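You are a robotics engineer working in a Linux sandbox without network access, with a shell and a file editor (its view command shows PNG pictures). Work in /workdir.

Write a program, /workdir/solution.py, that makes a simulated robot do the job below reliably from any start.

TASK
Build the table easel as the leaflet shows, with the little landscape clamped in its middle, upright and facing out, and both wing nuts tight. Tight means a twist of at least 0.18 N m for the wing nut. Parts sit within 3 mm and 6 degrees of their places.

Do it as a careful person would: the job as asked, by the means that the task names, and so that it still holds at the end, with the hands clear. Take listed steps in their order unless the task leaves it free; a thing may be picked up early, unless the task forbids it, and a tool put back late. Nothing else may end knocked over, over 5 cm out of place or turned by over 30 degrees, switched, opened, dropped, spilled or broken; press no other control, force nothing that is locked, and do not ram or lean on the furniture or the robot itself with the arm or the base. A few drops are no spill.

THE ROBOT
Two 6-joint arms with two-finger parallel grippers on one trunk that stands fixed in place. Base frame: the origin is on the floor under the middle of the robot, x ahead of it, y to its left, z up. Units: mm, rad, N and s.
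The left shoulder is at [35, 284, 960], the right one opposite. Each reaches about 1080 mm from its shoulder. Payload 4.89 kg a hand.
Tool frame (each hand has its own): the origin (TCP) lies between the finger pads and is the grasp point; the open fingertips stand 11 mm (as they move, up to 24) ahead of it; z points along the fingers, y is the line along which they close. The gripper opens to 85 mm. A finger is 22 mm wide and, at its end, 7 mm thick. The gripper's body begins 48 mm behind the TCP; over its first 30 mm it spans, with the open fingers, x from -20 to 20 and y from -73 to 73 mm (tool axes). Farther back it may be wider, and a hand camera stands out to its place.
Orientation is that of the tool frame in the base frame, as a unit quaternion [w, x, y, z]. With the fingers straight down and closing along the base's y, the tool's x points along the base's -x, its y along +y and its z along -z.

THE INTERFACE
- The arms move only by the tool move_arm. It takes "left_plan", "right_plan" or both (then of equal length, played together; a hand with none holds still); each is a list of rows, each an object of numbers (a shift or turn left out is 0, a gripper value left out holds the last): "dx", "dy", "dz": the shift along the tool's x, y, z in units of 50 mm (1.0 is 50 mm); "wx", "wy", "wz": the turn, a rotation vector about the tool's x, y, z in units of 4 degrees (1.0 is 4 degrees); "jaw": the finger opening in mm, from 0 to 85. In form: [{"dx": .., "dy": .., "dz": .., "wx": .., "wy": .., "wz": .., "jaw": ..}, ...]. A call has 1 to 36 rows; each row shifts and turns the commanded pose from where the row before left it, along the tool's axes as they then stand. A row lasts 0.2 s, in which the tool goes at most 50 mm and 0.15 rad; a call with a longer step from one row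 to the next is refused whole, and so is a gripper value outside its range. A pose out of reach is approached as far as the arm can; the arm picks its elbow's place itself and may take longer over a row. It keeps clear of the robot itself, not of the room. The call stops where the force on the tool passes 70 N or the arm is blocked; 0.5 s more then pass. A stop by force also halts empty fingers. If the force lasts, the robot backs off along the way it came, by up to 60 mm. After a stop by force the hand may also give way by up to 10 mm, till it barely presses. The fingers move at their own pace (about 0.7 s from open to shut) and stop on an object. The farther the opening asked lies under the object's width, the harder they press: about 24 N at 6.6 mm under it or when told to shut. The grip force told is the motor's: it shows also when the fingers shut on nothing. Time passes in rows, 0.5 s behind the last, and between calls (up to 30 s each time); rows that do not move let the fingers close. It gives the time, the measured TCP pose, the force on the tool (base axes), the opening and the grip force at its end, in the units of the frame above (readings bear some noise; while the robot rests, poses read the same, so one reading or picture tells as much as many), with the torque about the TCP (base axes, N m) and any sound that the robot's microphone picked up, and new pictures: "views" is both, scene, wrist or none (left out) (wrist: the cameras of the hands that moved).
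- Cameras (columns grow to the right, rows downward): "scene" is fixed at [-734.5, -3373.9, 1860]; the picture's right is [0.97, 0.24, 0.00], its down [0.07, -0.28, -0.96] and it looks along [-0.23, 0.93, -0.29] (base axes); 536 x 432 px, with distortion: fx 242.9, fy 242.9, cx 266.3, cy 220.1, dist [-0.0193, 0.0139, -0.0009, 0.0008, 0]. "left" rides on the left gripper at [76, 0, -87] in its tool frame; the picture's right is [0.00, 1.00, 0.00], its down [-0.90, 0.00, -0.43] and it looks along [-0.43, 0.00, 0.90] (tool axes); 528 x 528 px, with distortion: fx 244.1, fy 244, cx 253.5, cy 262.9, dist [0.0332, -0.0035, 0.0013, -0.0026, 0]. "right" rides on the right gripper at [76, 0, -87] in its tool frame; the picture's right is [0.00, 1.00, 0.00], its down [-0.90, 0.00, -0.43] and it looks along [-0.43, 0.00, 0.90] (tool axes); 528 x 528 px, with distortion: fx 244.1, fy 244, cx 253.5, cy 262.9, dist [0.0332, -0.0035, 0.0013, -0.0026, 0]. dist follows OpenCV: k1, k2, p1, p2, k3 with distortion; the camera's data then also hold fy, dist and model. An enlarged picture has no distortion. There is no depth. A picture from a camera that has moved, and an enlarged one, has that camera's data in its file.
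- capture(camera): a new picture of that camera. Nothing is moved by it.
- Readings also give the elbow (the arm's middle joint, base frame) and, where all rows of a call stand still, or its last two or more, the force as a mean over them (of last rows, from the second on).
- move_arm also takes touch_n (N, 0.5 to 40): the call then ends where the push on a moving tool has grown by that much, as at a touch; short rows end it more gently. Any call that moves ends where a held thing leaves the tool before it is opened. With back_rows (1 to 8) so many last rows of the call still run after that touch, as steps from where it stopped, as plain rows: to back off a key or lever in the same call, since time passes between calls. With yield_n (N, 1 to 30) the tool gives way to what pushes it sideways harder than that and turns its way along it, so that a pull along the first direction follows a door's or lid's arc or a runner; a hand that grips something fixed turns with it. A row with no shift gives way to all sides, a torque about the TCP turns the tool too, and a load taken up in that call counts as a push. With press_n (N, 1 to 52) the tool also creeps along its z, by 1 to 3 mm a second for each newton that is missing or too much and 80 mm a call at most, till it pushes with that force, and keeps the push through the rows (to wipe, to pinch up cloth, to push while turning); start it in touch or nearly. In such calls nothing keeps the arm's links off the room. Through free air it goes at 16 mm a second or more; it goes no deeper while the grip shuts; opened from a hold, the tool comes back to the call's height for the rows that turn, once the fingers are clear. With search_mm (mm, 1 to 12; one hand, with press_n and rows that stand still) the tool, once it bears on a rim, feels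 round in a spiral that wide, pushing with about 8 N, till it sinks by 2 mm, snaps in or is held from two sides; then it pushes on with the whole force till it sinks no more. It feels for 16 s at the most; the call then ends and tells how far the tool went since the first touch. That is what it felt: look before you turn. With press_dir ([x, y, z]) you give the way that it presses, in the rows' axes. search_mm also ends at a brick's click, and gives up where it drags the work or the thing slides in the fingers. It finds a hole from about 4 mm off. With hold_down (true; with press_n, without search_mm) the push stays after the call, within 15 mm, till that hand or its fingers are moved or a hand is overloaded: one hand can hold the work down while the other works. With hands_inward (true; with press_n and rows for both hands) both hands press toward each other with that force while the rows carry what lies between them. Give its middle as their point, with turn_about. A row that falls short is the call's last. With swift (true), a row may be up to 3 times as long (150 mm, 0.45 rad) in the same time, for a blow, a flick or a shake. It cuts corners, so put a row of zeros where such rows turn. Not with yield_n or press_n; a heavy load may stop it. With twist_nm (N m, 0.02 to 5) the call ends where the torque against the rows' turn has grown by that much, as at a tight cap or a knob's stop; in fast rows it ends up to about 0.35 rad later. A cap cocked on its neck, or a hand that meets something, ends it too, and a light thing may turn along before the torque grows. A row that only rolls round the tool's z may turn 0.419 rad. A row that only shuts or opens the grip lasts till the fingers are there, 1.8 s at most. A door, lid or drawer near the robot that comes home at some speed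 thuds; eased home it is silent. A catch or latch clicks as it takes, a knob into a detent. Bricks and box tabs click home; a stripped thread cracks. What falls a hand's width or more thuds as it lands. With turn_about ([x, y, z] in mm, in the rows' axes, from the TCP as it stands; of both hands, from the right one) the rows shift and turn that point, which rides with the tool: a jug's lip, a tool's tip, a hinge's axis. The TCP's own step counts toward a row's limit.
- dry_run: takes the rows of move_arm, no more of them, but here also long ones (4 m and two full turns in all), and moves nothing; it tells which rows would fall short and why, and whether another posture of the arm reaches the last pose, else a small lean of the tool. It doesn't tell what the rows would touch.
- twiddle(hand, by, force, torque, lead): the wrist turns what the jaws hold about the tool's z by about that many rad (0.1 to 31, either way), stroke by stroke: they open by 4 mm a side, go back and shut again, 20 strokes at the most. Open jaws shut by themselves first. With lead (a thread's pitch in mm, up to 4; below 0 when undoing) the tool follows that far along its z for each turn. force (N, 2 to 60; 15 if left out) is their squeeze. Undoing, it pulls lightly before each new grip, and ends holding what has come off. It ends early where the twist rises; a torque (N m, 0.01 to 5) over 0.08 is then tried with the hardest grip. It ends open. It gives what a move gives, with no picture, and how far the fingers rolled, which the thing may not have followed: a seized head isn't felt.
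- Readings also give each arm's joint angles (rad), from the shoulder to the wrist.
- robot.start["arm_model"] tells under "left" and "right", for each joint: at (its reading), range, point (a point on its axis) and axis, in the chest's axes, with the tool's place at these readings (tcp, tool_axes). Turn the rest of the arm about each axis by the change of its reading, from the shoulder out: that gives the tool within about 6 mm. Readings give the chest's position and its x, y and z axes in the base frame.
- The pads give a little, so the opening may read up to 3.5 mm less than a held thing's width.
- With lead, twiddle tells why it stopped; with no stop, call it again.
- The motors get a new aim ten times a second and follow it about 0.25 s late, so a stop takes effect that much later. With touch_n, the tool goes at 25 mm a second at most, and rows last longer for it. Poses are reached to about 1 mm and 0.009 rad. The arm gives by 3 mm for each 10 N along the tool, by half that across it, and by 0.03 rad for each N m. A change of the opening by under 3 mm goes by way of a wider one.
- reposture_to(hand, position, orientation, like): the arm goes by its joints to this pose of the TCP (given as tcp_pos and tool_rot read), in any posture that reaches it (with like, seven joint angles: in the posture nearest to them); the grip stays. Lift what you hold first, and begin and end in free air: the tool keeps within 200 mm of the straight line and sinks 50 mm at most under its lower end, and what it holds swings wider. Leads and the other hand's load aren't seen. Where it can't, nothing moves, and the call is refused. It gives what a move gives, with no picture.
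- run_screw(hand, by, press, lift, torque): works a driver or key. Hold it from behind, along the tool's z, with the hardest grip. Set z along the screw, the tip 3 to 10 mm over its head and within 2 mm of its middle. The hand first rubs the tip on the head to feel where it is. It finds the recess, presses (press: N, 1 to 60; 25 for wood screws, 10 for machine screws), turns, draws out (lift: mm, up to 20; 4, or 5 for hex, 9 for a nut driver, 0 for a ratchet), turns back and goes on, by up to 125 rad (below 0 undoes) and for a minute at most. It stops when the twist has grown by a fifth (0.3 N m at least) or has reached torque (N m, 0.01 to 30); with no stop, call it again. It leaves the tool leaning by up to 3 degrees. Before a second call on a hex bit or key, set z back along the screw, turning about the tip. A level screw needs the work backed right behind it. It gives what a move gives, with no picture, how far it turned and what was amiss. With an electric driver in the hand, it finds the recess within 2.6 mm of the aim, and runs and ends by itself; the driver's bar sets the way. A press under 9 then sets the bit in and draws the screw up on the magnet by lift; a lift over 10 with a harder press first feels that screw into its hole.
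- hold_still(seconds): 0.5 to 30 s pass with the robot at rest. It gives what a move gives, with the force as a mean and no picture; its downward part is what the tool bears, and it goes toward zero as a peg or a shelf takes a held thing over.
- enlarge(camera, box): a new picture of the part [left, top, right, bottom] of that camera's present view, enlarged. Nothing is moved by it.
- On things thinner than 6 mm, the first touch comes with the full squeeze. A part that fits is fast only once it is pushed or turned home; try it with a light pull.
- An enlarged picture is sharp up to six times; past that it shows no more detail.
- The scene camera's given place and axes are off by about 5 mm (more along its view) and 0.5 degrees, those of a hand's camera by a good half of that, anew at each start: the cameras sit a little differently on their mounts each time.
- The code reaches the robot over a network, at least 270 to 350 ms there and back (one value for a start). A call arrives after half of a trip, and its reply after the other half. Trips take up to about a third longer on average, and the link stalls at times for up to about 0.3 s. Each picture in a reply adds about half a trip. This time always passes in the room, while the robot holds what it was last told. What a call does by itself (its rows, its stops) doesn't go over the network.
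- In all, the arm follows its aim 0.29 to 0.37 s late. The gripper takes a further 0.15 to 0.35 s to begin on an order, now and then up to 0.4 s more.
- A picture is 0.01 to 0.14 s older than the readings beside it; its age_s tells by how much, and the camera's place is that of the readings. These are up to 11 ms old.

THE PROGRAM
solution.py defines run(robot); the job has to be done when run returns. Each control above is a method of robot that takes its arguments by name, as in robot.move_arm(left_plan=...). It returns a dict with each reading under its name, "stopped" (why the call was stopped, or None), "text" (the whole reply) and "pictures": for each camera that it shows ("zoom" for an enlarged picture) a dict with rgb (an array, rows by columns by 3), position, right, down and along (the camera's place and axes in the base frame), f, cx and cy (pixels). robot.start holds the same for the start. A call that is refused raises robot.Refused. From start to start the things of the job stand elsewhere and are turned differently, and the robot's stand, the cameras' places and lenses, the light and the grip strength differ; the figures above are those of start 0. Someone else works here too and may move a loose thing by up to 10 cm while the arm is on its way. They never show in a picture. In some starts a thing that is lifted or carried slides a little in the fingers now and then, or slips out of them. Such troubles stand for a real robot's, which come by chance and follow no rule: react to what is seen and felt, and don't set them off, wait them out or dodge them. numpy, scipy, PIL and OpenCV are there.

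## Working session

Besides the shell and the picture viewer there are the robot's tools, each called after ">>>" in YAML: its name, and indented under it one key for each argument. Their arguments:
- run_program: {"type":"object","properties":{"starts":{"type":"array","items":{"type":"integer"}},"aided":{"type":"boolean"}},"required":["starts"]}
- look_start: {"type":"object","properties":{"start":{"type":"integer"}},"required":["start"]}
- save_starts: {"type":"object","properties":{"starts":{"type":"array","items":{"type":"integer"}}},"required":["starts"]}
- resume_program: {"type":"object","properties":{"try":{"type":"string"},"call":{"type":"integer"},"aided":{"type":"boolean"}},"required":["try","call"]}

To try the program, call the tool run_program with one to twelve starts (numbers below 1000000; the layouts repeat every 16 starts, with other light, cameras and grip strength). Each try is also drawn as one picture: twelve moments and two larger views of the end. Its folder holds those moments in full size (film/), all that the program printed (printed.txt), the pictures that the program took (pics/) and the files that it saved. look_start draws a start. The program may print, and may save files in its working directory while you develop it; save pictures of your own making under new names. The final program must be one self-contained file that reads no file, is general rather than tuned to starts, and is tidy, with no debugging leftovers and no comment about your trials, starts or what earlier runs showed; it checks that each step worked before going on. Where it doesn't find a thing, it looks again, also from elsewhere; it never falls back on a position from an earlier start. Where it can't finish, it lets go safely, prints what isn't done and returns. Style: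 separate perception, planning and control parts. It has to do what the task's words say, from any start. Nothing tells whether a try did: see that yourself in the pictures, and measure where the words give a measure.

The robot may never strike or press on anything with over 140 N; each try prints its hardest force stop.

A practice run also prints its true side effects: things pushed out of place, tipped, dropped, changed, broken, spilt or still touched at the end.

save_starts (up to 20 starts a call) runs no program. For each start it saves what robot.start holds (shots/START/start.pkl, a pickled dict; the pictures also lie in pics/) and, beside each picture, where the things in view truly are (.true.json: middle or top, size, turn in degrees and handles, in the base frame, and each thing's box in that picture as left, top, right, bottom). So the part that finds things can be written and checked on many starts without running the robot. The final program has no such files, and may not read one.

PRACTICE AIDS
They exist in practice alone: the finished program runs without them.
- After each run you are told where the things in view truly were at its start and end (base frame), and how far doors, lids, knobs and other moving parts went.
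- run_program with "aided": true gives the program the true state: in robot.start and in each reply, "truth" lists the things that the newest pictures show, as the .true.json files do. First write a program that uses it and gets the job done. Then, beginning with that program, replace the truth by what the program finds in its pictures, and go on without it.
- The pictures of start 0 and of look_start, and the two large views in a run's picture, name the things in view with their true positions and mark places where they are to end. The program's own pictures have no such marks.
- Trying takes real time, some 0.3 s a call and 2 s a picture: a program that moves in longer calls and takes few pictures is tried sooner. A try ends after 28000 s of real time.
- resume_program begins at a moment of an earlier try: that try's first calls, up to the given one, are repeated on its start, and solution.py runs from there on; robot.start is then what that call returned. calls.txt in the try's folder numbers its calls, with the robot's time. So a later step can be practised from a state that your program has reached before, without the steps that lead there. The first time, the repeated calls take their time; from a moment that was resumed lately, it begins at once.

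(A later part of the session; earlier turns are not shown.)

```bash
cd /workdir && ls -la . src dev && wc -l src/*.py && cat mk.sh lg.sh && cat src/a_geometry.py src/b_kit.py
```

```text
.:
total 148
drwxr-xr-x 10 agent agent  4096 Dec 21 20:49 .
drwxr-xr-x 22 root  root   4096 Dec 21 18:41 ..
drwxr-xr-x  2 agent agent  4096 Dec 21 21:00 __pycache__
drwxr-xr-x  2 agent agent  4096 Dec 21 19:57 data
drwxr-xr-x  2 agent agent  4096 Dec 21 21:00 dev
-rwxr-xr-x  1 agent agent   323 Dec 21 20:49 lg.sh
-rwxr-xr-x  1 agent agent   301 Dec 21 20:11 mk.sh
drwxr-xr-x  2 agent agent  4096 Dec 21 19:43 pics
drwxr-xr-x 28 agent agent  4096 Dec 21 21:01 runs
drwxr-xr-x 18 agent agent  4096 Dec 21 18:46 shots
-rw-r--r--  1 agent agent 97890 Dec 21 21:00 solution.py
drwxr-xr-x  2 agent agent  4096 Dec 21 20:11 src
drwxr-xr-x  3 agent agent  4096 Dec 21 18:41 start0
-rw-r--r--  1 agent agent   549 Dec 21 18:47 truth_tab.py

dev:
total 116
drwxr-xr-x  2 agent agent 4096 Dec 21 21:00 .
drwxr-xr-x 10 agent agent 4096 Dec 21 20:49 ..
-rw-r--r--  1 agent agent 3894 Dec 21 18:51 base.py
-rw-r--r--  1 agent agent   59 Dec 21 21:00 cfg.json
-rw-r--r--  1 agent agent  598 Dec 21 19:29 d1.py
-rw-r--r--  1 agent agent 1534 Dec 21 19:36 d2.py
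-rw-r--r--  1 agent agent  714 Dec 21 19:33 d3.py
-rw-r--r--  1 agent agent 1793 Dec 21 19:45 d4.py
-rw-r--r--  1 agent agent  584 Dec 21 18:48 e1.py
-rw-r--r--  1 agent agent 1611 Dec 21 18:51 e2.py
-rw-r--r--  1 agent agent 1134 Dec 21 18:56 e3.py
-rw-r--r--  1 agent agent 1567 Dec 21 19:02 e4.py
-rw-r--r--  1 agent agent 2581 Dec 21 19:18 e5.py
-rw-r--r--  1 agent agent 6969 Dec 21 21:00 hook.py
-rw-r--r--  1 agent agent 2305 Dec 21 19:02 kin0.py
-rw-r--r--  1 agent agent 1685 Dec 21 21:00 lib.py
-rw-r--r--  1 agent agent 3897 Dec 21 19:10 m2.py
-rw-r--r--  1 agent agent 3497 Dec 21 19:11 m2lib.py
-rw-r--r--  1 agent agent 1856 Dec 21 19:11 m3.py
-rw-r--r--  1 agent agent 1119 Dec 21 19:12 m4.py
-rw-r--r--  1 agent agent 1032 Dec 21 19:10 measure.py
-rw-r--r--  1 agent agent  896 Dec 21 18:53 mont.py
-rw-r--r--  1 agent agent 1640 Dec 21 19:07 ortho_dbg.py
-rw-r--r--  1 agent agent 2282 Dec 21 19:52 p1.py
-rw-r--r--  1 agent agent 1386 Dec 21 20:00 p2.py
-rw-r--r--  1 agent agent 3843 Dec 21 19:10 shapes_dev.py
-rw-r--r--  1 agent agent  462 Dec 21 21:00 t1.py
-rw-r--r--  1 agent agent 1253 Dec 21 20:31 x.py

src:
total 112
drwxr-xr-x  2 agent agent  4096 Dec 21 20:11 .
drwxr-xr-x 10 agent agent  4096 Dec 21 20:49 ..
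-rw-r--r--  1 agent agent  6135 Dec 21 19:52 a_geometry.py
-rw-r--r--  1 agent agent  6281 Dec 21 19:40 b_kit.py
-rw-r--r--  1 agent agent 12175 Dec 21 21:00 c_vision.py
-rw-r--r--  1 agent agent 10259 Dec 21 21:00 d_detect.py
-rw-r--r--  1 agent agent  9913 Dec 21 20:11 d_scene.py
-rw-r--r--  1 agent agent 13201 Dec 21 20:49 e_planning.py
-rw-r--r--  1 agent agent 10595 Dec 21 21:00 f_grips.py
-rw-r--r--  1 agent agent  7911 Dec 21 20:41 g_control.py
-rw-r--r--  1 agent agent  7739 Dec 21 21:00 h_looking.py
-rw-r--r--  1 agent agent  6712 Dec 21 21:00 i_job.py
  181 src/a_geometry.py
  162 src/b_kit.py
  248 src/c_vision.py
  205 src/d_detect.py
  197 src/d_scene.py
  246 src/e_planning.py
  192 src/f_grips.py
  165 src/g_control.py
  152 src/h_looking.py
  150 src/i_job.py
 1898 total
#!/bin/bash
# usage: mk.sh '{cfg json}'  -> dev build;  mk.sh final
cd /workdir
if [ "$1" = final ]; then cat src/*.py > solution.py; else echo "${1:-{\}}" > dev/cfg.json; cat src/*.py dev/hook.py > solution.py; fi
python3 -m pyflakes solution.py 2>/dev/null | head; python3 -m py_compile solution.py
#!/bin/bash
# show the log of a run (default: the newest)
cd /workdir/runs; d=${1:-$(ls | tail -1)}; cut -c1-${W:-190} $d*/log.txt | grep -v -E "> sight|> release" | sed "s/move_arm {'right_plan': /R /; s/move_arm {'left_plan': /L /; s/stopped in row \([0-9]*\) (\(right\|left\) hand)/row\1/; s/  */ /g; s/\[ /[/g; s/'//g"
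import collections
import functools
import itertools
import math

import cv2
import numpy as np
from scipy import ndimage
from scipy.spatial import ConvexHull, cKDTree
from scipy.spatial.transform import Rotation

# ======================================================================================
# Geometry. Poses are 4 x 4 matrices, lengths are in mm, angles in degrees unless noted.
# ======================================================================================

UP = np.array([0.0, 0.0, 1.0])
DEG = math.pi / 180


def shift(x=0.0, y=0.0, z=0.0):
    pose = np.eye(4)
    pose[:3, 3] = x, y, z
    return pose


def raised(pose, height):
    return shift(z=height) @ pose


def twist_pose(twist):
    """Pose from a shift (mm) and a rotation vector (rad)."""
    pose = shift(*twist[:3])
    pose[:3, :3] = cv2.Rodrigues(np.asarray(twist[3:], float))[0]
    return pose


def pose_twist(pose):
    return np.r_[pose[:3, 3], Rotation.from_matrix(pose[:3, :3]).as_rotvec()]


def turn(axis, degrees):
    twist = np.zeros(6)
    twist[3 + "xyz".index(axis)] = degrees * DEG
    return twist_pose(twist)


def inv(pose):
    out = np.eye(4)
    out[:3, :3] = pose[:3, :3].T
    out[:3, 3] = -out[:3, :3] @ pose[:3, 3]
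    return out


def apply(pose, points):
    return np.asarray(points, float) @ pose[:3, :3].T + pose[:3, 3]


def pose_from_axes(axes, origin):
    """Pose with these (slightly rounded) x, y and z axes."""
    u, _, vt = np.linalg.svd(np.array(axes, float).T)
    pose = shift(*origin)
    pose[:3, :3] = u @ vt
    return pose


def unit(v):
    return v / np.maximum(np.linalg.norm(v, axis=-1, keepdims=True), 1e-9)


def heading(pose):
    return math.atan2(pose[1, 0], pose[0, 0]) / DEG


def lean(pose):
    """Angle between the pose's z axis and the vertical."""
    return math.acos(np.clip(pose[2, 2], -1, 1)) / DEG


def pose_slant(tool):
    """Angle between the fingers and straight down."""
    return 180 - lean(tool)


def first(pair):
    return pair[0]


def gap_between(a, b):
    """Distance and angle between two poses."""
    twist = pose_twist(inv(a) @ b)
    return np.linalg.norm(twist[:3]), np.linalg.norm(twist[3:]) / DEG


def box_corners(xs, ys, zs):
    return np.array(list(itertools.product(xs, ys, zs)), float)


def circle(centre, radius, count=16):
    a = (np.arange(count) + 0.5) * 2 * math.pi / count
    return np.c_[np.cos(a), np.sin(a), 0 * a] * radius + centre


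class Solid:
    """A convex body, as the planes n . x + d <= 0."""

    def __init__(self, corners):
        self.corners = np.asarray(corners, float)
        self.planes = np.unique(ConvexHull(self.corners).equations.round(6), axis=0)

    def clearance(self, points):
        """A lower bound of each point's distance; below zero inside."""
        return (points @ self.planes[:, :3].T + self.planes[:, 3]).max(axis=-1)

    def hides(self, points, eye, margin):
        """Which lines of sight pass through the body, grown by the margin."""
        at_point = points @ self.planes[:, :3].T + self.planes[:, 3] - margin
        at_eye = self.planes[:, :3] @ eye + self.planes[:, 3] - margin
        with np.errstate(divide="ignore", invalid="ignore"):
            crossing = at_point / (at_point - at_eye)
        enter = np.where(at_point > 0, np.where(at_eye > 0, 2.0, crossing), 0.0).max(axis=1)
        leave = np.where((at_point <= 0) & (at_eye > 0), crossing, 1.0).min(axis=1)
        return enter < leave


class Shape:
    """A thing's convex solids, and the edges and round outlines that show in pictures."""

    def __init__(self, spacing=3.0):
        self.spacing = spacing
        self.solids, self.rods = [], []
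        self.points, self.tangents = np.zeros((0, 3)), np.zeros((0, 3))
        self.weights = np.zeros(0)
        self.corners = self.low = self.high = None

    def solid(self, corners):
        self.solids.append(Solid(corners))
        self.corners = np.vstack([solid.corners for solid in self.solids])
        self.low, self.high = self.corners.min(axis=0), self.corners.max(axis=0)

    def line(self, a, b, weight=1.0, spacing=None):
        a, b = np.array(a, float), np.array(b, float)
        count = max(1, round(np.linalg.norm(b - a) / (spacing or self.spacing)))
        along = (np.arange(count)[:, None] + 1) / (count + 1)
        self.points = np.vstack([self.points, a + along * (b - a)])
        self.tangents = np.vstack([self.tangents, np.tile(unit(b - a), (count, 1))])
        self.weights = np.r_[self.weights, np.full(count, weight)]

    def loop(self, corners, weight=1.0, spacing=None):
        for a, b in zip(corners, np.roll(corners, -1, axis=0)):
            self.line(a, b, weight, spacing)

    def tube(self, first, second, weight=1.0):
        """The edges of a prism or frustum between two like polygons."""
        self.loop(first, weight)
        self.loop(second, weight)
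        for a, b in zip(first, second):
            self.line(a, b, weight)

    def rod(self, a, b, radius, count):
        """The outline of a cylinder, which depends on where it is seen from."""
        a, b = np.array(a, float), np.array(b, float)
        along = (np.arange(count)[:, None] + 0.5) / count
        self.rods.append((a + along * (b - a), unit(b - a), radius))

    def outline(self, eye):
        """Edge points, tangents and weights that the shape itself leaves in view."""
        points, tangents, weights = [self.points], [self.tangents], [self.weights]
        for centres, axis, radius in self.rods:
            side = unit(np.cross(axis, centres - eye)) * radius
            points += [centres + side, centres - side]
            tangents.append(np.tile(axis, (2 * len(centres), 1)))
            weights.append(np.ones(2 * len(centres)))
        points, tangents, weights = map(np.concatenate, (points, tangents, weights))
        seen = ~self.hides(points, eye, -0.3)
        return points[seen], tangents[seen], weights[seen]

    def hides(self, points, eye, margin):
        hidden = np.zeros(len(points), bool)
        for solid in self.solids:
            hidden |= solid.hides(points, eye, margin)
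        return hidden


# ======================================================================================
# The kit. Each part's frame has x along its length, y to the easel's back, z up and its
# origin under its middle. Seats are the parts' places in the frame of the base.
# ======================================================================================

POST_X = 55.0            # mortises, holes and studs lie this far from the middle
BASE_TOP = 42.0
MORTISE_FLOOR = 6.0
SHOULDER = 245.0         # heights along an upright, from its foot
STUD_TIP = 267.0
PIN_TOP = 55.5
LEDGE_HOLE_Y, LEDGE_TOP, GROOVE_FLOOR = 8.5, 30.0, 16.0
LIP = (-26.4, -19.8)
CLAMP_HOLE_Y, CLAMP_GROOVE, CLAMP_TOP = 10.5, 7.0, 24.0
CANVAS_Y, CANVAS_TOP, HOLDER_FLOOR = -19.6, 130.0, 6.0
RAIL_TOP = 14.0
HUB = 15.0
WINGSPAN = 39.0
THREAD_PITCH = 1.0


def rectangle(x, y, z, length, width):
    return np.array([[x + i * length / 2, y + j * width / 2, z] for i, j in ((-1, -1), (1, -1), (1, 1), (-1, 1))])


def section(profile, x):
    return np.array([[x, y, z] for y, z in profile], float)


def block_shape(length, width, height, spacing=3.0):
    shape = Shape(spacing)
    low, high = rectangle(0, 0, 0.3, length, width), rectangle(0, 0, height, length, width)
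    shape.tube(low, high)
    shape.solid(np.vstack([low, high]))
    return shape


def base_shape():
    shape = Shape()
    profile = [(-89.8, 1.0), (-89.8, 16.2), (-35.6, 41.6), (35.6, 41.6), (89.8, 16.2), (89.8, 1.0)]
    for side in (-1, 1):
        inner, outer = section(profile, side * 78.3), section(profile, side * 103.9)
        shape.solid(np.vstack([inner, outer]))
        shape.loop(inner)
        shape.loop(outer)
        for corner in (0, 1, 4, 5):
            shape.line(inner[corner], outer[corner])
        shape.loop(rectangle(side * POST_X, 0, BASE_TOP, 20.6, 14.5), spacing=1.5)
        for z in (1.0, BASE_TOP):
            shape.line((-78, side * 20, z), (78, side * 20, z))
    shape.solid(box_corners((-78.3, 78.3), (-20, 20), (1.0, BASE_TOP)))
    return shape


def upright_shape():
    shape = Shape(4.0)
    foot, neck = rectangle(0, 0, 0, 20, 13.9), rectangle(0, 0, SHOULDER - 8.2, 20, 13.9)
    top = rectangle(0, 0, SHOULDER - 0.2, 14.5, 8.7)
    shape.loop(foot, spacing=1.2)
    shape.loop(top, spacing=1.2)
    for low, middle, high in zip(foot, neck, top):
        shape.line(low, middle)
        shape.line(middle, high, spacing=1.2)
    shape.solid(np.vstack([foot, neck, top]))
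    shape.rod((0, 0, SHOULDER + 1), (0, 0, STUD_TIP - 1.5), 2.85, 14)
    shape.loop(circle((0, 0, STUD_TIP - 0.3), 2.4, 12))
    shape.solid(np.vstack([circle((0, 0, z), 2.7, 8) for z in (SHOULDER, STUD_TIP - 0.5)]))
    for side in (-1, 1):
        shape.rod((side * 10.5, 0, PIN_TOP - 3), (side * 15, 0, PIN_TOP - 3), 2.95, 5)
    return shape


def grooved_shape(length, height, groove, floor, hole_y):
    """A bar with two holes and a groove, which opens upward if its floor is the higher half's."""
    shape = Shape()
    rim, back = (height, 0.5) if floor > height / 2 else (0.5, height)
    front, rear = groove
    profile = [(-26.4, back), (-26.4, rim), (front, rim), (front, floor),
               (rear, floor), (rear, rim), (26.4, rim), (26.4, back)]
    ends = (-length / 2, length / 2)
    shape.tube(section(profile, ends[0]), section(profile, ends[1]))
    for ys, z in (((-26.4, front), rim), ((-26.4, 26.4), floor), ((rear, 26.4), rim)):
        shape.solid(box_corners(ends, ys, (back, z)))
    for side, z in itertools.product((-1, 1), (0.5, height)):
        shape.loop(rectangle(side * POST_X, hole_y, z, 21.4, 15.0), spacing=1.5)
    return shape


def rail_shape():
    shape = block_shape(149.7, 23.8, RAIL_TOP)
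    for side, z in itertools.product((-1, 1), (0.3, RAIL_TOP)):
        shape.loop(circle((side * POST_X, 0, z), 4.2))
    return shape


def nut_shape():
    shape = Shape(1.5)
    shape.solid(np.vstack([circle((0, 0, z), 7.45) for z in (0.5, 10.8)]))
    shape.rod((0, 0, 1), (0, 0, 10), 7.45, 5)
    for z, radius, count in ((0.7, 7.45, 20), (10.8, 7.2, 20), (10.8, 3.45, 12)):
        shape.loop(circle((0, 0, z), radius, count))
    wing = [(7.2, 4.2), (12.0, 5.7), (19.4, 13.0), (17.6, 18.9), (12.1, 18.9), (4.9, 10.8)]
    for side in (-1, 1):
        faces = [np.array([[side * x, y, z] for x, z in wing]) for y in (-1.6, 1.6)]
        shape.solid(np.vstack(faces))
        for face, k in itertools.product(faces, range(5)):
            shape.line(face[k], face[k + 1])
        for k in (2, 3, 4):
            shape.line(faces[0][k], faces[1][k])
    return shape


def holder_shape():
    shape = Shape()
    for side in (-1, 1):
        low, high = (rectangle(0, side * 17.5, z, 90, 17) for z in (0.5, 20))
        shape.tube(low, high)
        shape.solid(np.vstack([low, high]))
    return shape


def leaflet_shape():
    shape = Shape(8.0)
    profile = [(-96, 0), (0, 265), (96, 0)]
    left, right = section(profile, -210), section(profile, 210)
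    shape.solid(np.vstack([left, right]))
    shape.loop([left[0], right[0], right[1], left[1]])
    return shape


SHAPES = {
    "base": base_shape(),
    "upright": upright_shape(),
    "ledge": grooved_shape(199.8, LEDGE_TOP, (LIP[1], -2.4), GROOVE_FLOOR, LEDGE_HOLE_Y),
    "canvas": block_shape(179.4, 15.9, CANVAS_TOP - 0.5),
    "clamp": grooved_shape(149.8, CLAMP_TOP, (-18.5, 0.3), CLAMP_GROOVE, CLAMP_HOLE_Y),
    "rail": rail_shape(),
    "nut": nut_shape(),
    "holder": holder_shape(),
    "leaflet": leaflet_shape(),
}

LEDGE_Z = MORTISE_FLOOR + PIN_TOP
CANVAS_Z = LEDGE_Z + GROOVE_FLOOR
RAIL_Z = MORTISE_FLOOR + SHOULDER
STUD_Z = MORTISE_FLOOR + STUD_TIP
SEATS = {
    "upright": [shift(side * POST_X, 0, MORTISE_FLOOR) for side in (-1, 1)],
    "ledge": [shift(0, -LEDGE_HOLE_Y, LEDGE_Z)],
    "canvas": [shift(0, CANVAS_Y, CANVAS_Z)],
    "clamp": [shift(0, -CLAMP_HOLE_Y, CANVAS_Z + CANVAS_TOP - CLAMP_GROOVE)],
    "rail": [shift(0, 0, RAIL_Z)],
    "nut": [shift(side * POST_X, 0, RAIL_Z + RAIL_TOP) for side in (-1, 1)],
}

# How each thing may rest on the table, about a point under its middle.
RESTS = {kind: [np.eye(4)] for kind in SHAPES}
RESTS["upright"] = [shift(0, SHOULDER / 2, 7) @ turn("x", 90)]
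RESTS["canvas"] = [shift(z=HOLDER_FLOOR)]
ONE_SIDED = ("upright", "ledge", "canvas", "clamp")
```

```bash
cd /workdir && cat src/e_planning.py
```

```text
# ======================================================================================
# Planning, part 1: the arms' kinematics, clearances and routes.
# ======================================================================================

POINTING_DOWN = np.diag([1.0, -1.0, -1.0, 1.0])


def chain(a, b, count, radius):
    """Spheres (x, y, z, radius) from a to b, for one pair of points or a batch of them."""
    a, b = np.asarray(a, float), np.asarray(b, float)
    centres = np.stack([a + (b - a) * k for k in np.linspace(0, 1, count)], axis=-2)
    return np.concatenate([centres, np.full(centres.shape[:-1] + (1,), float(radius))], axis=-1)


@functools.lru_cache(maxsize=64)
def hand_spheres(opening):
    """The gripper and its camera as spheres in the tool frame."""
    tip, pad = fingertip_reach(opening), opening / 2
    spheres = [chain((0, 0, -120), (0, 0, -180), 4, 41), chain((0, -20, -67), (0, 20, -67), 3, 21),
               chain((0, -20, -90), (0, 20, -90), 3, 26), chain((-46, 0, -95), (-46, 0, -110), 2, 17),
               chain((82, 0, -100), (82, 0, -100), 1, 22), chain((45, 0, -117), (62, 0, -109), 2, 11)]
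    for side in (-1, 1):
        spheres.append(chain((-7.5, side * (pad + 3.5), tip - 3.7), (7.5, side * (pad + 3.5), tip - 3.7), 4, 3.7))
        for x in (-1, 1):
            spheres += [chain((5 * x, side * (pad + 7), tip - 15), (5 * x, side * (pad + 7), tip - 35), 3, 7),
                        chain((6 * x, side * (pad + 23), tip - 47), (6 * x, side * 58, tip - 98), 5, 10),
                        chain((11 * x, side * (pad + 9), tip - 45), (11 * x, side * 15, -75), 3, 9)]
    return np.vstack(spheres)


@functools.lru_cache(maxsize=None)
def shape_spheres(shape):
    """Points all over a part, as spheres of no size."""
    points = np.vstack([shape.corners, shape.points])
    _, picked = np.unique(np.rint(points / 14), axis=0, return_index=True)
    return np.c_[points[picked], np.zeros(len(picked))]


def carried(poses, spheres):
    """Spheres given in a moving frame, at each of its poses."""
    centres = np.einsum("nij,kj->nki", poses[:, :3, :3], spheres[:, :3]) + poses[:, None, :3, 3]
    return np.concatenate([centres, np.broadcast_to(spheres[:, 3:], centres.shape[:2] + (1,))], axis=2)


def sphere_gaps(a, b):
    """For each step, the least gap between two sets of spheres."""
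    distance = np.linalg.norm(a[:, :, None, :3] - b[:, None, :, :3], axis=3)
    return (distance - a[:, :, None, 3] - b[:, None, :, 3]).min(axis=(1, 2))


class Kinematics:
    """One six-joint arm, in the posture with its elbow up and its wrist outward."""

    def __init__(self, model, chest):
        points, axes = np.array(model["point"]) + chest, np.array(model["axis"])
        across = axes[1]
        self.foot, self.side = points[0], np.sign(axes[0][2])
        self.upper = np.linalg.norm(np.cross(points[3] - points[1], across))
        self.fore = np.linalg.norm(np.cross(points[4] - points[3], across))
        self.offset = abs((points[5] - points[0]) @ across)
        self.link = abs((points[6] - points[5]) @ axes[5])
        self.hand = abs((np.array(model["tcp"]) + chest - points[5]) @ axes[6])
        self.limits = np.delete(np.array(model["range"]), 2, axis=0) + (0.04, -0.04)
        self.limits[2, 0] = 0.22
        self.limits[4] = 0.35, math.pi - 0.35

    def forward(self, joints):
        """Tool poses and the spheres of the links, for a batch of joint angles."""
        q = np.atleast_2d(joints).T[:, :, None]
        out = np.hstack([np.cos(q[0]), np.sin(self.side * q[0]), 0 * q[0]])
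        inward = self.side * np.cross(UP, out)
        elbow = self.foot + self.upper * (np.sin(q[1]) * out + np.cos(q[1]) * UP)
        start = elbow + self.fore * (np.sin(q[1] + q[2]) * out + np.cos(q[1] + q[2]) * UP)
        pitch = q[1] + q[2] - q[3]
        link = np.cos(pitch) * out - np.sin(pitch) * UP
        z = -(np.cos(pitch) * UP + np.sin(pitch) * out) * np.sin(q[4]) + inward * np.cos(q[4])
        x = -link * np.cos(q[5]) - np.cross(z, link) * np.sin(self.side * q[5])
        second = start + self.offset * inward
        third = second + self.link * link
        poses = np.tile(np.eye(4), (len(z), 1, 1))
        poses[:, :3] = np.stack([x, np.cross(z, x), z, third + self.hand * z], axis=2)
        foot = self.foot + 0 * out
        trunk = np.hstack([chain(foot - 130 * UP, foot, 3, 68),
                           chain(foot + 138 * inward, elbow + 138 * inward, 7, 60),
                           chain(elbow, elbow + 70 * inward, 2, 62)])
        wrist = np.hstack([chain(start - 15 * inward, second, 4, 46), chain(second - 20 * link, third, 4, 46),
                           chain(third - 20 * z, third + 35 * z, 2, 45)])
        return poses, trunk, chain(elbow, start, 9, 46), wrist

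    def tool(self, joints):
        return self.forward(joints)[0][0]

    def solve(self, pose):
        """The joint angles for a tool pose, or None where it is out of reach."""
        x, z = pose[:3, 0], pose[:3, 2]
        third = pose[:3, 3] - self.hand * z - self.foot
        radius = math.hypot(third[0], third[1])
        if radius < self.offset + 25:
            return None
        bearing = math.atan2(third[1], third[0]) - self.side * math.asin(self.offset / radius)
        out = np.array([math.cos(bearing), math.sin(bearing), 0.0])
        swing = math.acos(np.clip(self.side * (out[0] * z[1] - out[1] * z[0]), -1, 1))
        pitch = math.atan2(-z @ out, -z[2])
        link = math.cos(pitch) * out - math.sin(pitch) * UP
        ahead, high = (third - self.link * link) @ out, (third - self.link * link)[2]
        bend = (ahead ** 2 + high ** 2 - self.upper ** 2 - self.fore ** 2) / (2 * self.upper * self.fore)
        if abs(bend) > 1:
            return None
        elbow = math.acos(bend)
        shoulder = math.atan2(ahead, high) - math.atan2(self.fore * math.sin(elbow), self.upper + self.fore * bend)
        roll = self.side * math.atan2(pose[:3, 1] @ link, -x @ link)
        joints = np.array([self.side * bearing, shoulder, elbow, shoulder + elbow - pitch, swing, roll])
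        return joints if ((joints >= self.limits[:, 0]) & (joints <= self.limits[:, 1])).all() else None

    def trace(self, poses):
        """Joint angles for a row of close tool poses, as far as the arm can follow them."""
        joints = []
        for pose in poses:
            solved = self.solve(pose)
            if solved is None or joints and np.abs(solved - joints[-1]).max() > 0.5:
                break
            joints.append(solved)
        return np.array(joints)


def between(a, b, step, angle):
    """Poses from a to b, both included, at most a step (mm) and an angle (degrees) apart."""
    twist = pose_twist(inv(a) @ b)
    count = max(1, math.ceil(np.linalg.norm(twist[:3]) / step), math.ceil(np.linalg.norm(twist[3:]) / DEG / angle))
    return [a @ twist_pose(twist * k / count) for k in range(count + 1)]


def through(poses, step, angle):
    """Poses along straight moves through these poses."""
    return poses[:1] + [pose for a, b in zip(poses, poses[1:]) for pose in between(a, b, step, angle)[1:]]


class Planner:
    """Clearances and routes for one arm, among the things of the scene and the other arm."""

    STAND = Solid(box_corners((-140, 160), (-530, 530), (745, 797)))
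    MAST = chain((-40, 0, 820), (-40, 0, 1560), 12, 60)
    MARGIN = 22.0
    FOLDED = (-0.2, 1.6, 1.4, math.pi / 2)
    SWEEP = np.array([1, 1, 0.6, 0.5, 0.4, 0.2])    # about how far the hand goes with each joint, in m

    def __init__(self, hand, other, scene):
        self.hand, self.other, self.scene = hand, other, scene
        self.arm = hand.arm

    def clearance(self, joints, opening, load=None, ignore=(), other_aside=False):
        """The least gap at each set of joint angles. The load is a (shape, pose in the hand) pair."""
        poses, trunk, forearm, wrist = self.arm.forward(joints)
        hand = carried(poses, hand_spheres(opening))
        if load is not None:
            hand = np.hstack([hand, carried(poses @ load[1], shape_spheres(load[0]))])
        moving = np.hstack([hand, wrist, forearm])
        gaps = [self.scene.gaps(moving, ignore).min(axis=1),
                (self.STAND.clearance(moving[..., :3]) - moving[..., 3]).min(axis=1),
                sphere_gaps(np.hstack([moving, trunk[:, 3:]]), self.MAST[None]),
                sphere_gaps(hand, np.hstack([trunk, forearm[:, :-1]])),
                sphere_gaps(wrist, trunk) + self.MARGIN]
        if not other_aside:
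            gaps.append(sphere_gaps(np.hstack([moving, trunk]), self.other.spheres()[None]) - 25)
        return np.min(gaps, axis=0)

    def lowest(self, joints, opening):
        """The height of the lowest point of the hand and wrist."""
        poses, _, _, wrist = self.arm.forward(joints)
        spheres = np.hstack([carried(poses, hand_spheres(opening)), wrist])
        return (spheres[..., 2] - spheres[..., 3]).min()

    def exits(self, pose, room):
        """Ways out from a tool pose that close in on nothing, as (length, joint angles), shortest first.

        They lead back along the fingers or not, then up, and inward too where the reach demands it.
        """
        inward = unit((self.arm.foot - pose[:3, 3]) * (1, 1, 0))
        exits = {}
        for back, share in itertools.product((0, 72), (0.0, 0.3, 0.8)):
            corner = pose @ shift(z=-back)
            path = [pose @ shift(z=-step) for step in range(0, back, 12)]
            path += [shift(*(height * (UP + share * inward))) @ corner for height in range(0, 372, 12)]
            joints = self.arm.trace(path)
            if len(joints):
                gaps = room(joints)
                clear = np.logical_and.accumulate(gaps >= min(gaps[0] - 2.0, self.MARGIN)).sum()
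                for steps in (0, 4, 9, 15, 22, 30):
                    if back // 12 + steps < clear:
                        exits.setdefault(back + 12 * steps, joints[:back // 12 + steps + 1])
        return sorted(exits.items(), key=first)

    def route(self, goal, opening, load=None, ignore=()):
        """Joint angles along a clear way from where the arm is to a tool pose, or None."""
        room = functools.partial(self.clearance, opening=opening, load=load, ignore=ignore)
        starts = self.exits(self.hand.aim, room) or [(0, self.hand.joints[None])]
        pairs = sorted(itertools.product(starts, self.exits(goal, room)), key=lambda pair: pair[0][0] + pair[1][0])
        for folded in (False, True):
            for (_, out), (_, back) in pairs:
                stops = [out[-1], back[-1]]
                if folded:
                    stops[1:1] = [np.r_[(out[-1][0] + back[-1][0]) / 2, self.FOLDED, (out[-1][5] + back[-1][5]) / 2]]
                link = np.vstack([np.linspace(a, b, 2 + int(np.abs((b - a) * self.SWEEP).max() / 0.02))
                                  for a, b in zip(stops, stops[1:])])
                if self.passable(link, room):
                    return np.vstack([out[:-1], link, back[-2::-1]])
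        return None

    def passable(self, joints, room):
        """Whether a way keeps the margin. Near its ends it may have less, but must not close in."""
        points = self.arm.forward(joints)[0][:, :3, 3]
        needed = np.full(len(joints), self.MARGIN)
        for point, gap in zip(points[[0, -1]], room(joints[[0, -1]])):
            needed = np.minimum(needed, gap - 2.0 + 0.15 * np.maximum(np.linalg.norm(points - point, axis=1) - 40, 0))
        return all((room(joints[k::4]) >= needed[k::4]).all() for k in (0, 2, 1, 3) if k < len(joints))

    def view_pose(self, target, bearing, slant, distance):
        """A tool pose whose camera sees the target from this bearing, slanted from the vertical."""
        frame = turn("z", bearing) @ POINTING_DOWN @ turn("y", -max(0.0, slant - 20))
        way = apply(turn("z", bearing) @ turn("y", slant), UP)
        return shift(*(target + distance * way - apply(frame, self.hand.mount.camera[:3, 3]))) @ frame

    def view_poses(self, target, distances, slants, bearings=range(0, 360, 30)):
        """The clear ones of these view poses, as (tool pose, joint angles)."""
        poses = [self.view_pose(target, *spot) for spot in itertools.product(bearings, slants, distances)]
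        solved = [(pose, q) for pose, q in ((pose, self.arm.solve(pose)) for pose in poses) if q is not None]
        if not solved:
            return []
        gaps = self.clearance([q for _, q in solved], 85.0, other_aside=True)
        return [pair for pair, gap in zip(solved, gaps) if gap > self.MARGIN]

    def travel(self, joints):
        """A measure of how far the arm has to move to these joint angles."""
        return float(np.abs(joints - self.hand.joints) @ self.SWEEP)

    def park_pose(self, work):
        """A folded pose, turned away from the work."""
        best, widest = None, -1.0
        for outward in (0, 15, 30, 45, 60, 75):
            pose = self.arm.tool([-outward * DEG, -0.35, 1.85, 1.5, math.pi / 2, 0.0])
            distance = min(np.linalg.norm((pose[:3, 3] - work)[:2]), 600.0)
            if distance > widest + 1:
                best, widest = pose, distance
        return best
```

```bash
cd /workdir && cat src/f_grips.py
```

```text
# ======================================================================================
# Planning, part 2: grips, and which hand takes a part where.
# ======================================================================================

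Grip = collections.namedtuple("Grip", "pose width opening cost mounts")
Carry = collections.namedtuple("Carry", "cost planner grip goal seat")

STANDOFF = 45.0    # how far back along its fingers a hand stands before and after a grip
LIFT = 40.0        # how far a part is lifted straight up before it is carried

# How high over its seat each part must be to be clear of the easel, and how far in front it is brought down.
ENTRY = {"upright": BASE_TOP - MORTISE_FLOOR, "ledge": STUD_Z - LEDGE_Z, "canvas": LEDGE_TOP - GROOVE_FLOOR,
         "clamp": STUD_Z - SEATS["clamp"][0][2, 3], "rail": STUD_Z - RAIL_Z, "nut": STUD_Z - RAIL_Z - RAIL_TOP}
IN_FRONT = {"canvas": 28.0}


def grips_from_above(frame, width, plays, offsets, tilts, cost=0.0, best_tilt=0, flips=(0, 180), mounts=True):
    """Grips that close along the frame's y, with the fingertips down to the frame's origin."""
    grips = []
    for flip, tilt, offset, play in itertools.product(flips, tilts, offsets, plays):
        height = 6 * math.cos(tilt * DEG) + 10 * abs(math.sin(tilt * DEG))
        pose = (frame @ shift(offset, 0, height) @ turn("z", flip) @ POINTING_DOWN @ turn("y", tilt)
                @ shift(z=6 - fingertip_reach(width)))
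        price = cost + abs(tilt - best_tilt) / 12 + abs(offset) / 15 + (plays[0] - play) / 10
        grips.append(Grip(pose, width, width + play, price, mounts))
    return grips


def upright_grips():
    """Slanted grips on a lying upright, with the camera toward its foot; the steepest near its top."""
    frame = shift(0, -5, 88) @ turn("x", -90) @ turn("z", 90)
    return (grips_from_above(frame, 20, (16, 8), (0, -25, -50), (45, 35, 25, 52), best_tilt=45, flips=(0,))
            + grips_from_above(frame, 20, (16, 8), (-94,), (58, 65), -3.0, best_tilt=45, flips=(0,)))


def nut_grips():
    """Grips on a nut's hub, roughly along its wings, and on the tips of its wings."""
    grips = grips_from_above(shift(z=7) @ turn("z", 90), WINGSPAN, (14,), (0,), (0, -12, 12, -25, 25), 2.0, mounts=False)
    grips += grips_from_above(shift(z=1.8), HUB, (16, 10), (0,), (0,))
    return grips + grips_from_above(shift(z=1.8), HUB, (16, 10), (0,), (-12, 12, -25, 25), mounts=False)


GRIPS = {
    "upright": upright_grips(),
    "ledge": grips_from_above(shift(0, sum(LIP) / 2, GROOVE_FLOOR + 2), LIP[1] - LIP[0], (5.5,), (0, -5, 5), (0,))
    + grips_from_above(shift(z=5), 53, (14, 8), (0, -25, 25), (0, -20, 20, -40, 40), mounts=False),
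    "canvas": grips_from_above(shift(z=CANVAS_TOP - 26), 16, (16,), (0, -20, 20, -40, 40), (0, -15, 15, -30, 30, -45, 45)),
    "clamp": grips_from_above(shift(z=5), 53, (14, 8), (0, -12, 12), (0, -12, 12, -30, 30)),
    "rail": grips_from_above(shift(z=2), 24, (16, 8), (0, -12, 12), (0, -15, 15, -30, 30)),
    "nut": nut_grips(),
}


def corner_first(side, tilt, inset, depth):
    """An upright over its mortise, tilted (1 is the most) toward a side and away from the hand.

    The lowest corner of its foot lies by the inset within the mortise's walls, and by the depth under its rim.
    """
    return (shift(side * (10 - inset), inset - 7, ENTRY["upright"] - depth)
            @ turn("x", 11 * tilt) @ turn("y", 8 * tilt * side) @ shift(-10 * side, 7, 0))


def entry_stages(kind, seat):
    """A part's poses relative to its seat: where it is looked at, where it hovers, and on until it has entered.

    An upright fits too closely to be aimed: one corner dips in and slides against the walls, and it straightens there.
    """
    if kind == "upright":
        stages = (1, 2.5, -6), (1, 2.5, -3), (1, 2.5, 1.3), (1, -2, 1.3), (0.35, -2, 1.8), (0.15, -1.5, 5), (0, -0.7, 12)
        return [corner_first(np.sign(seat[0, 3] * seat[0, 0]), *stage) for stage in stages]
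    return [shift(0, -IN_FRONT.get(kind, 0.0), ENTRY[kind] + 6), shift(z=ENTRY[kind] + 5), shift(z=ENTRY[kind] - 6)]


def turned_seats(kind, seat):
    """The poses of a part that come to the same thing in its seat."""
    yaws = {"upright": (0, 180), "rail": (0, 180), "nut": range(0, 360, 30)}.get(kind, (0,))
    return [seat @ turn("z", yaw) for yaw in yaws]


class Chooser:
    """Weighs the ways in which the hands could bring a part to its seat."""

    def __init__(self, scene, planners):
        self.scene, self.planners = scene, planners

    def path_cost(self, planner, poses, opening, ignore, load=None):
        """The cost of straight moves through these tool poses: less for more room and an easier posture."""
        path = through(poses, 9.0, 4.0)
        joints = planner.arm.trace(path)
        if len(joints) < len(path):
            return math.inf
        room = planner.clearance(joints, opening, load, ignore + ["table"], other_aside=True).min()
        if room < 2.0 or planner.lowest(joints, opening) < self.scene.table - 0.5:
            return math.inf
        slack = np.minimum(joints - planner.arm.limits[:, 0], planner.arm.limits[:, 1] - joints).min()
        return 4 * ramp(room, 14.0, 2.0) ** 2 + 3 * ramp(slack, 0.25, 0.0)

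    def pick_cost(self, planner, thing, pose, grip):
        """The cost of taking the thing up from a pose, or of setting it down there."""
        tool = pose @ grip.pose
        if planner.arm.solve(tool) is None or pose_slant(tool) > 67 or abs(tool[2, 1]) > 0.1:
            return math.inf
        ignore = [thing, self.scene.holder] if thing is self.scene.canvas else [thing]
        cost = self.path_cost(planner, [tool @ shift(z=-STANDOFF), tool], grip.opening, ignore)
        if cost < math.inf:
            cost += self.path_cost(planner, [tool, raised(tool, LIFT)], grip.width, ignore) / 3
        return cost + grip.cost

    def mount_cost(self, planner, thing, seat, grip):
        """The cost of bringing the thing down into its seat and of letting go there."""
        goal = self.scene.base.pose @ seat
        tool = goal @ grip.pose
        if not grip.mounts or planner.arm.solve(tool) is None:
            return math.inf
        stages = entry_stages(thing.kind, seat)
        poses = [goal @ stage @ grip.pose for stage in stages[:2] + stages[-1:]] + [tool]
        if thing.kind == "nut":
            stroke = poses[:1] + [tool @ turn("z", angle) for angle in (0, 100, 200)]
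            return self.path_cost(planner, stroke, 60.0, [thing] + self.scene.easel())
        cost = self.path_cost(planner, poses, grip.width, [thing])
        if cost < math.inf:
            cost += self.path_cost(planner, [tool, tool @ shift(z=-STANDOFF)], grip.opening, [thing]) / 2
        return cost

    def hand_cost(self, planner):
        return 0.0 if planner.hand.calibrated else 3.0

    def mountings(self, thing, seat):
        """For each hand and grip that can mount the thing, its cheapest way."""
        ways = []
        for planner, grip in itertools.product(self.planners, GRIPS[thing.kind]):
            cost, turned = min(((self.mount_cost(planner, thing, turned, grip), turned)
                                for turned in turned_seats(thing.kind, seat)), key=first)
            if cost < math.inf:
                ways.append(Carry(cost + self.hand_cost(planner), planner, grip, None, turned))
        return ways

    def best_pick(self, thing, pose, ways):
        """The cheapest of these ways for a thing at a pose, or None."""
        best = None
        for way in sorted(ways, key=lambda way: way.cost + way.grip.cost):
            if best and way.cost + way.grip.cost >= best.cost:
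                break
            cost = way.cost + self.pick_cost(way.planner, thing, pose, way.grip)
            if cost < (best.cost if best else math.inf):
                best = way._replace(cost=cost)
        return best

    def free_places(self, thing, spots):
        """Poses at these spots of the table, turned in several ways, that leave room around the thing."""
        points = shape_spheres(thing.shape)
        places = [shift(*spot[:2], self.scene.table) @ turn("z", yaw) @ self.scene.rest_of(thing)
                  for spot in spots for yaw in range(0, 360, 30)]
        rooms = self.scene.gaps(carried(np.array(places), points), [thing, "table"]).min(axis=1)
        return [place for place, room in zip(places, rooms) if room > 15 and self.scene.supports(thing, place)]

    def relay(self, thing, ways, spots):
        """A move of the thing to a free place on the table from where it can be mounted, or None."""
        picks = [Carry(self.pick_cost(planner, thing, thing.pose, grip) + self.hand_cost(planner), planner, grip, None, None)
                 for planner, grip in itertools.product(self.planners, GRIPS[thing.kind])]
        picks = sorted((pick for pick in picks if pick.cost < math.inf), key=first)[:8]
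        best = None
        for place in self.free_places(thing, spots) if picks else ():
            onward = self.best_pick(thing, place, ways)
            if onward and (best is None or onward.cost + picks[0].cost < best.cost):
                way = self.best_pick(thing, place, [pick._replace(cost=pick.cost - pick.grip.cost) for pick in picks])
                if way and (best is None or way.cost + onward.cost < best.cost):
                    best = way._replace(cost=way.cost + onward.cost, goal=place)
        return best

    def choose(self, thing, ways):
        """The next carry of a thing: into a seat by one of these ways, or else to a better place. Or None."""
        direct = self.best_pick(thing, thing.pose, ways)
        if ways and (direct is None or direct.cost > min(way.cost + way.grip.cost for way in ways) + 8):
            relay = self.relay(thing, ways, self.scene.spots())
            if relay and (direct is None or relay.cost + 4 < direct.cost):
                return relay
        return direct

    def next_carry(self, kind):
        """Which loose part of a kind to take next and how, so that all of them get mounted most easily."""
        loose = [thing for thing in self.scene.of_kind(kind) if thing.seat is None]
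        ways = [self.mountings(loose[0], seat) for seat in self.scene.open_seats(kind)]
        plans = [[(thing, self.choose(thing, way)) for thing, way in zip(order, ways)]
                 for order in itertools.permutations(loose)]

        def cost(step):
            return 100.0 if step[1] is None else step[1].cost + 4 * (step[1].seat is None)

        return min(min(plans, key=lambda plan: sum(map(cost, plan))), key=cost)
```

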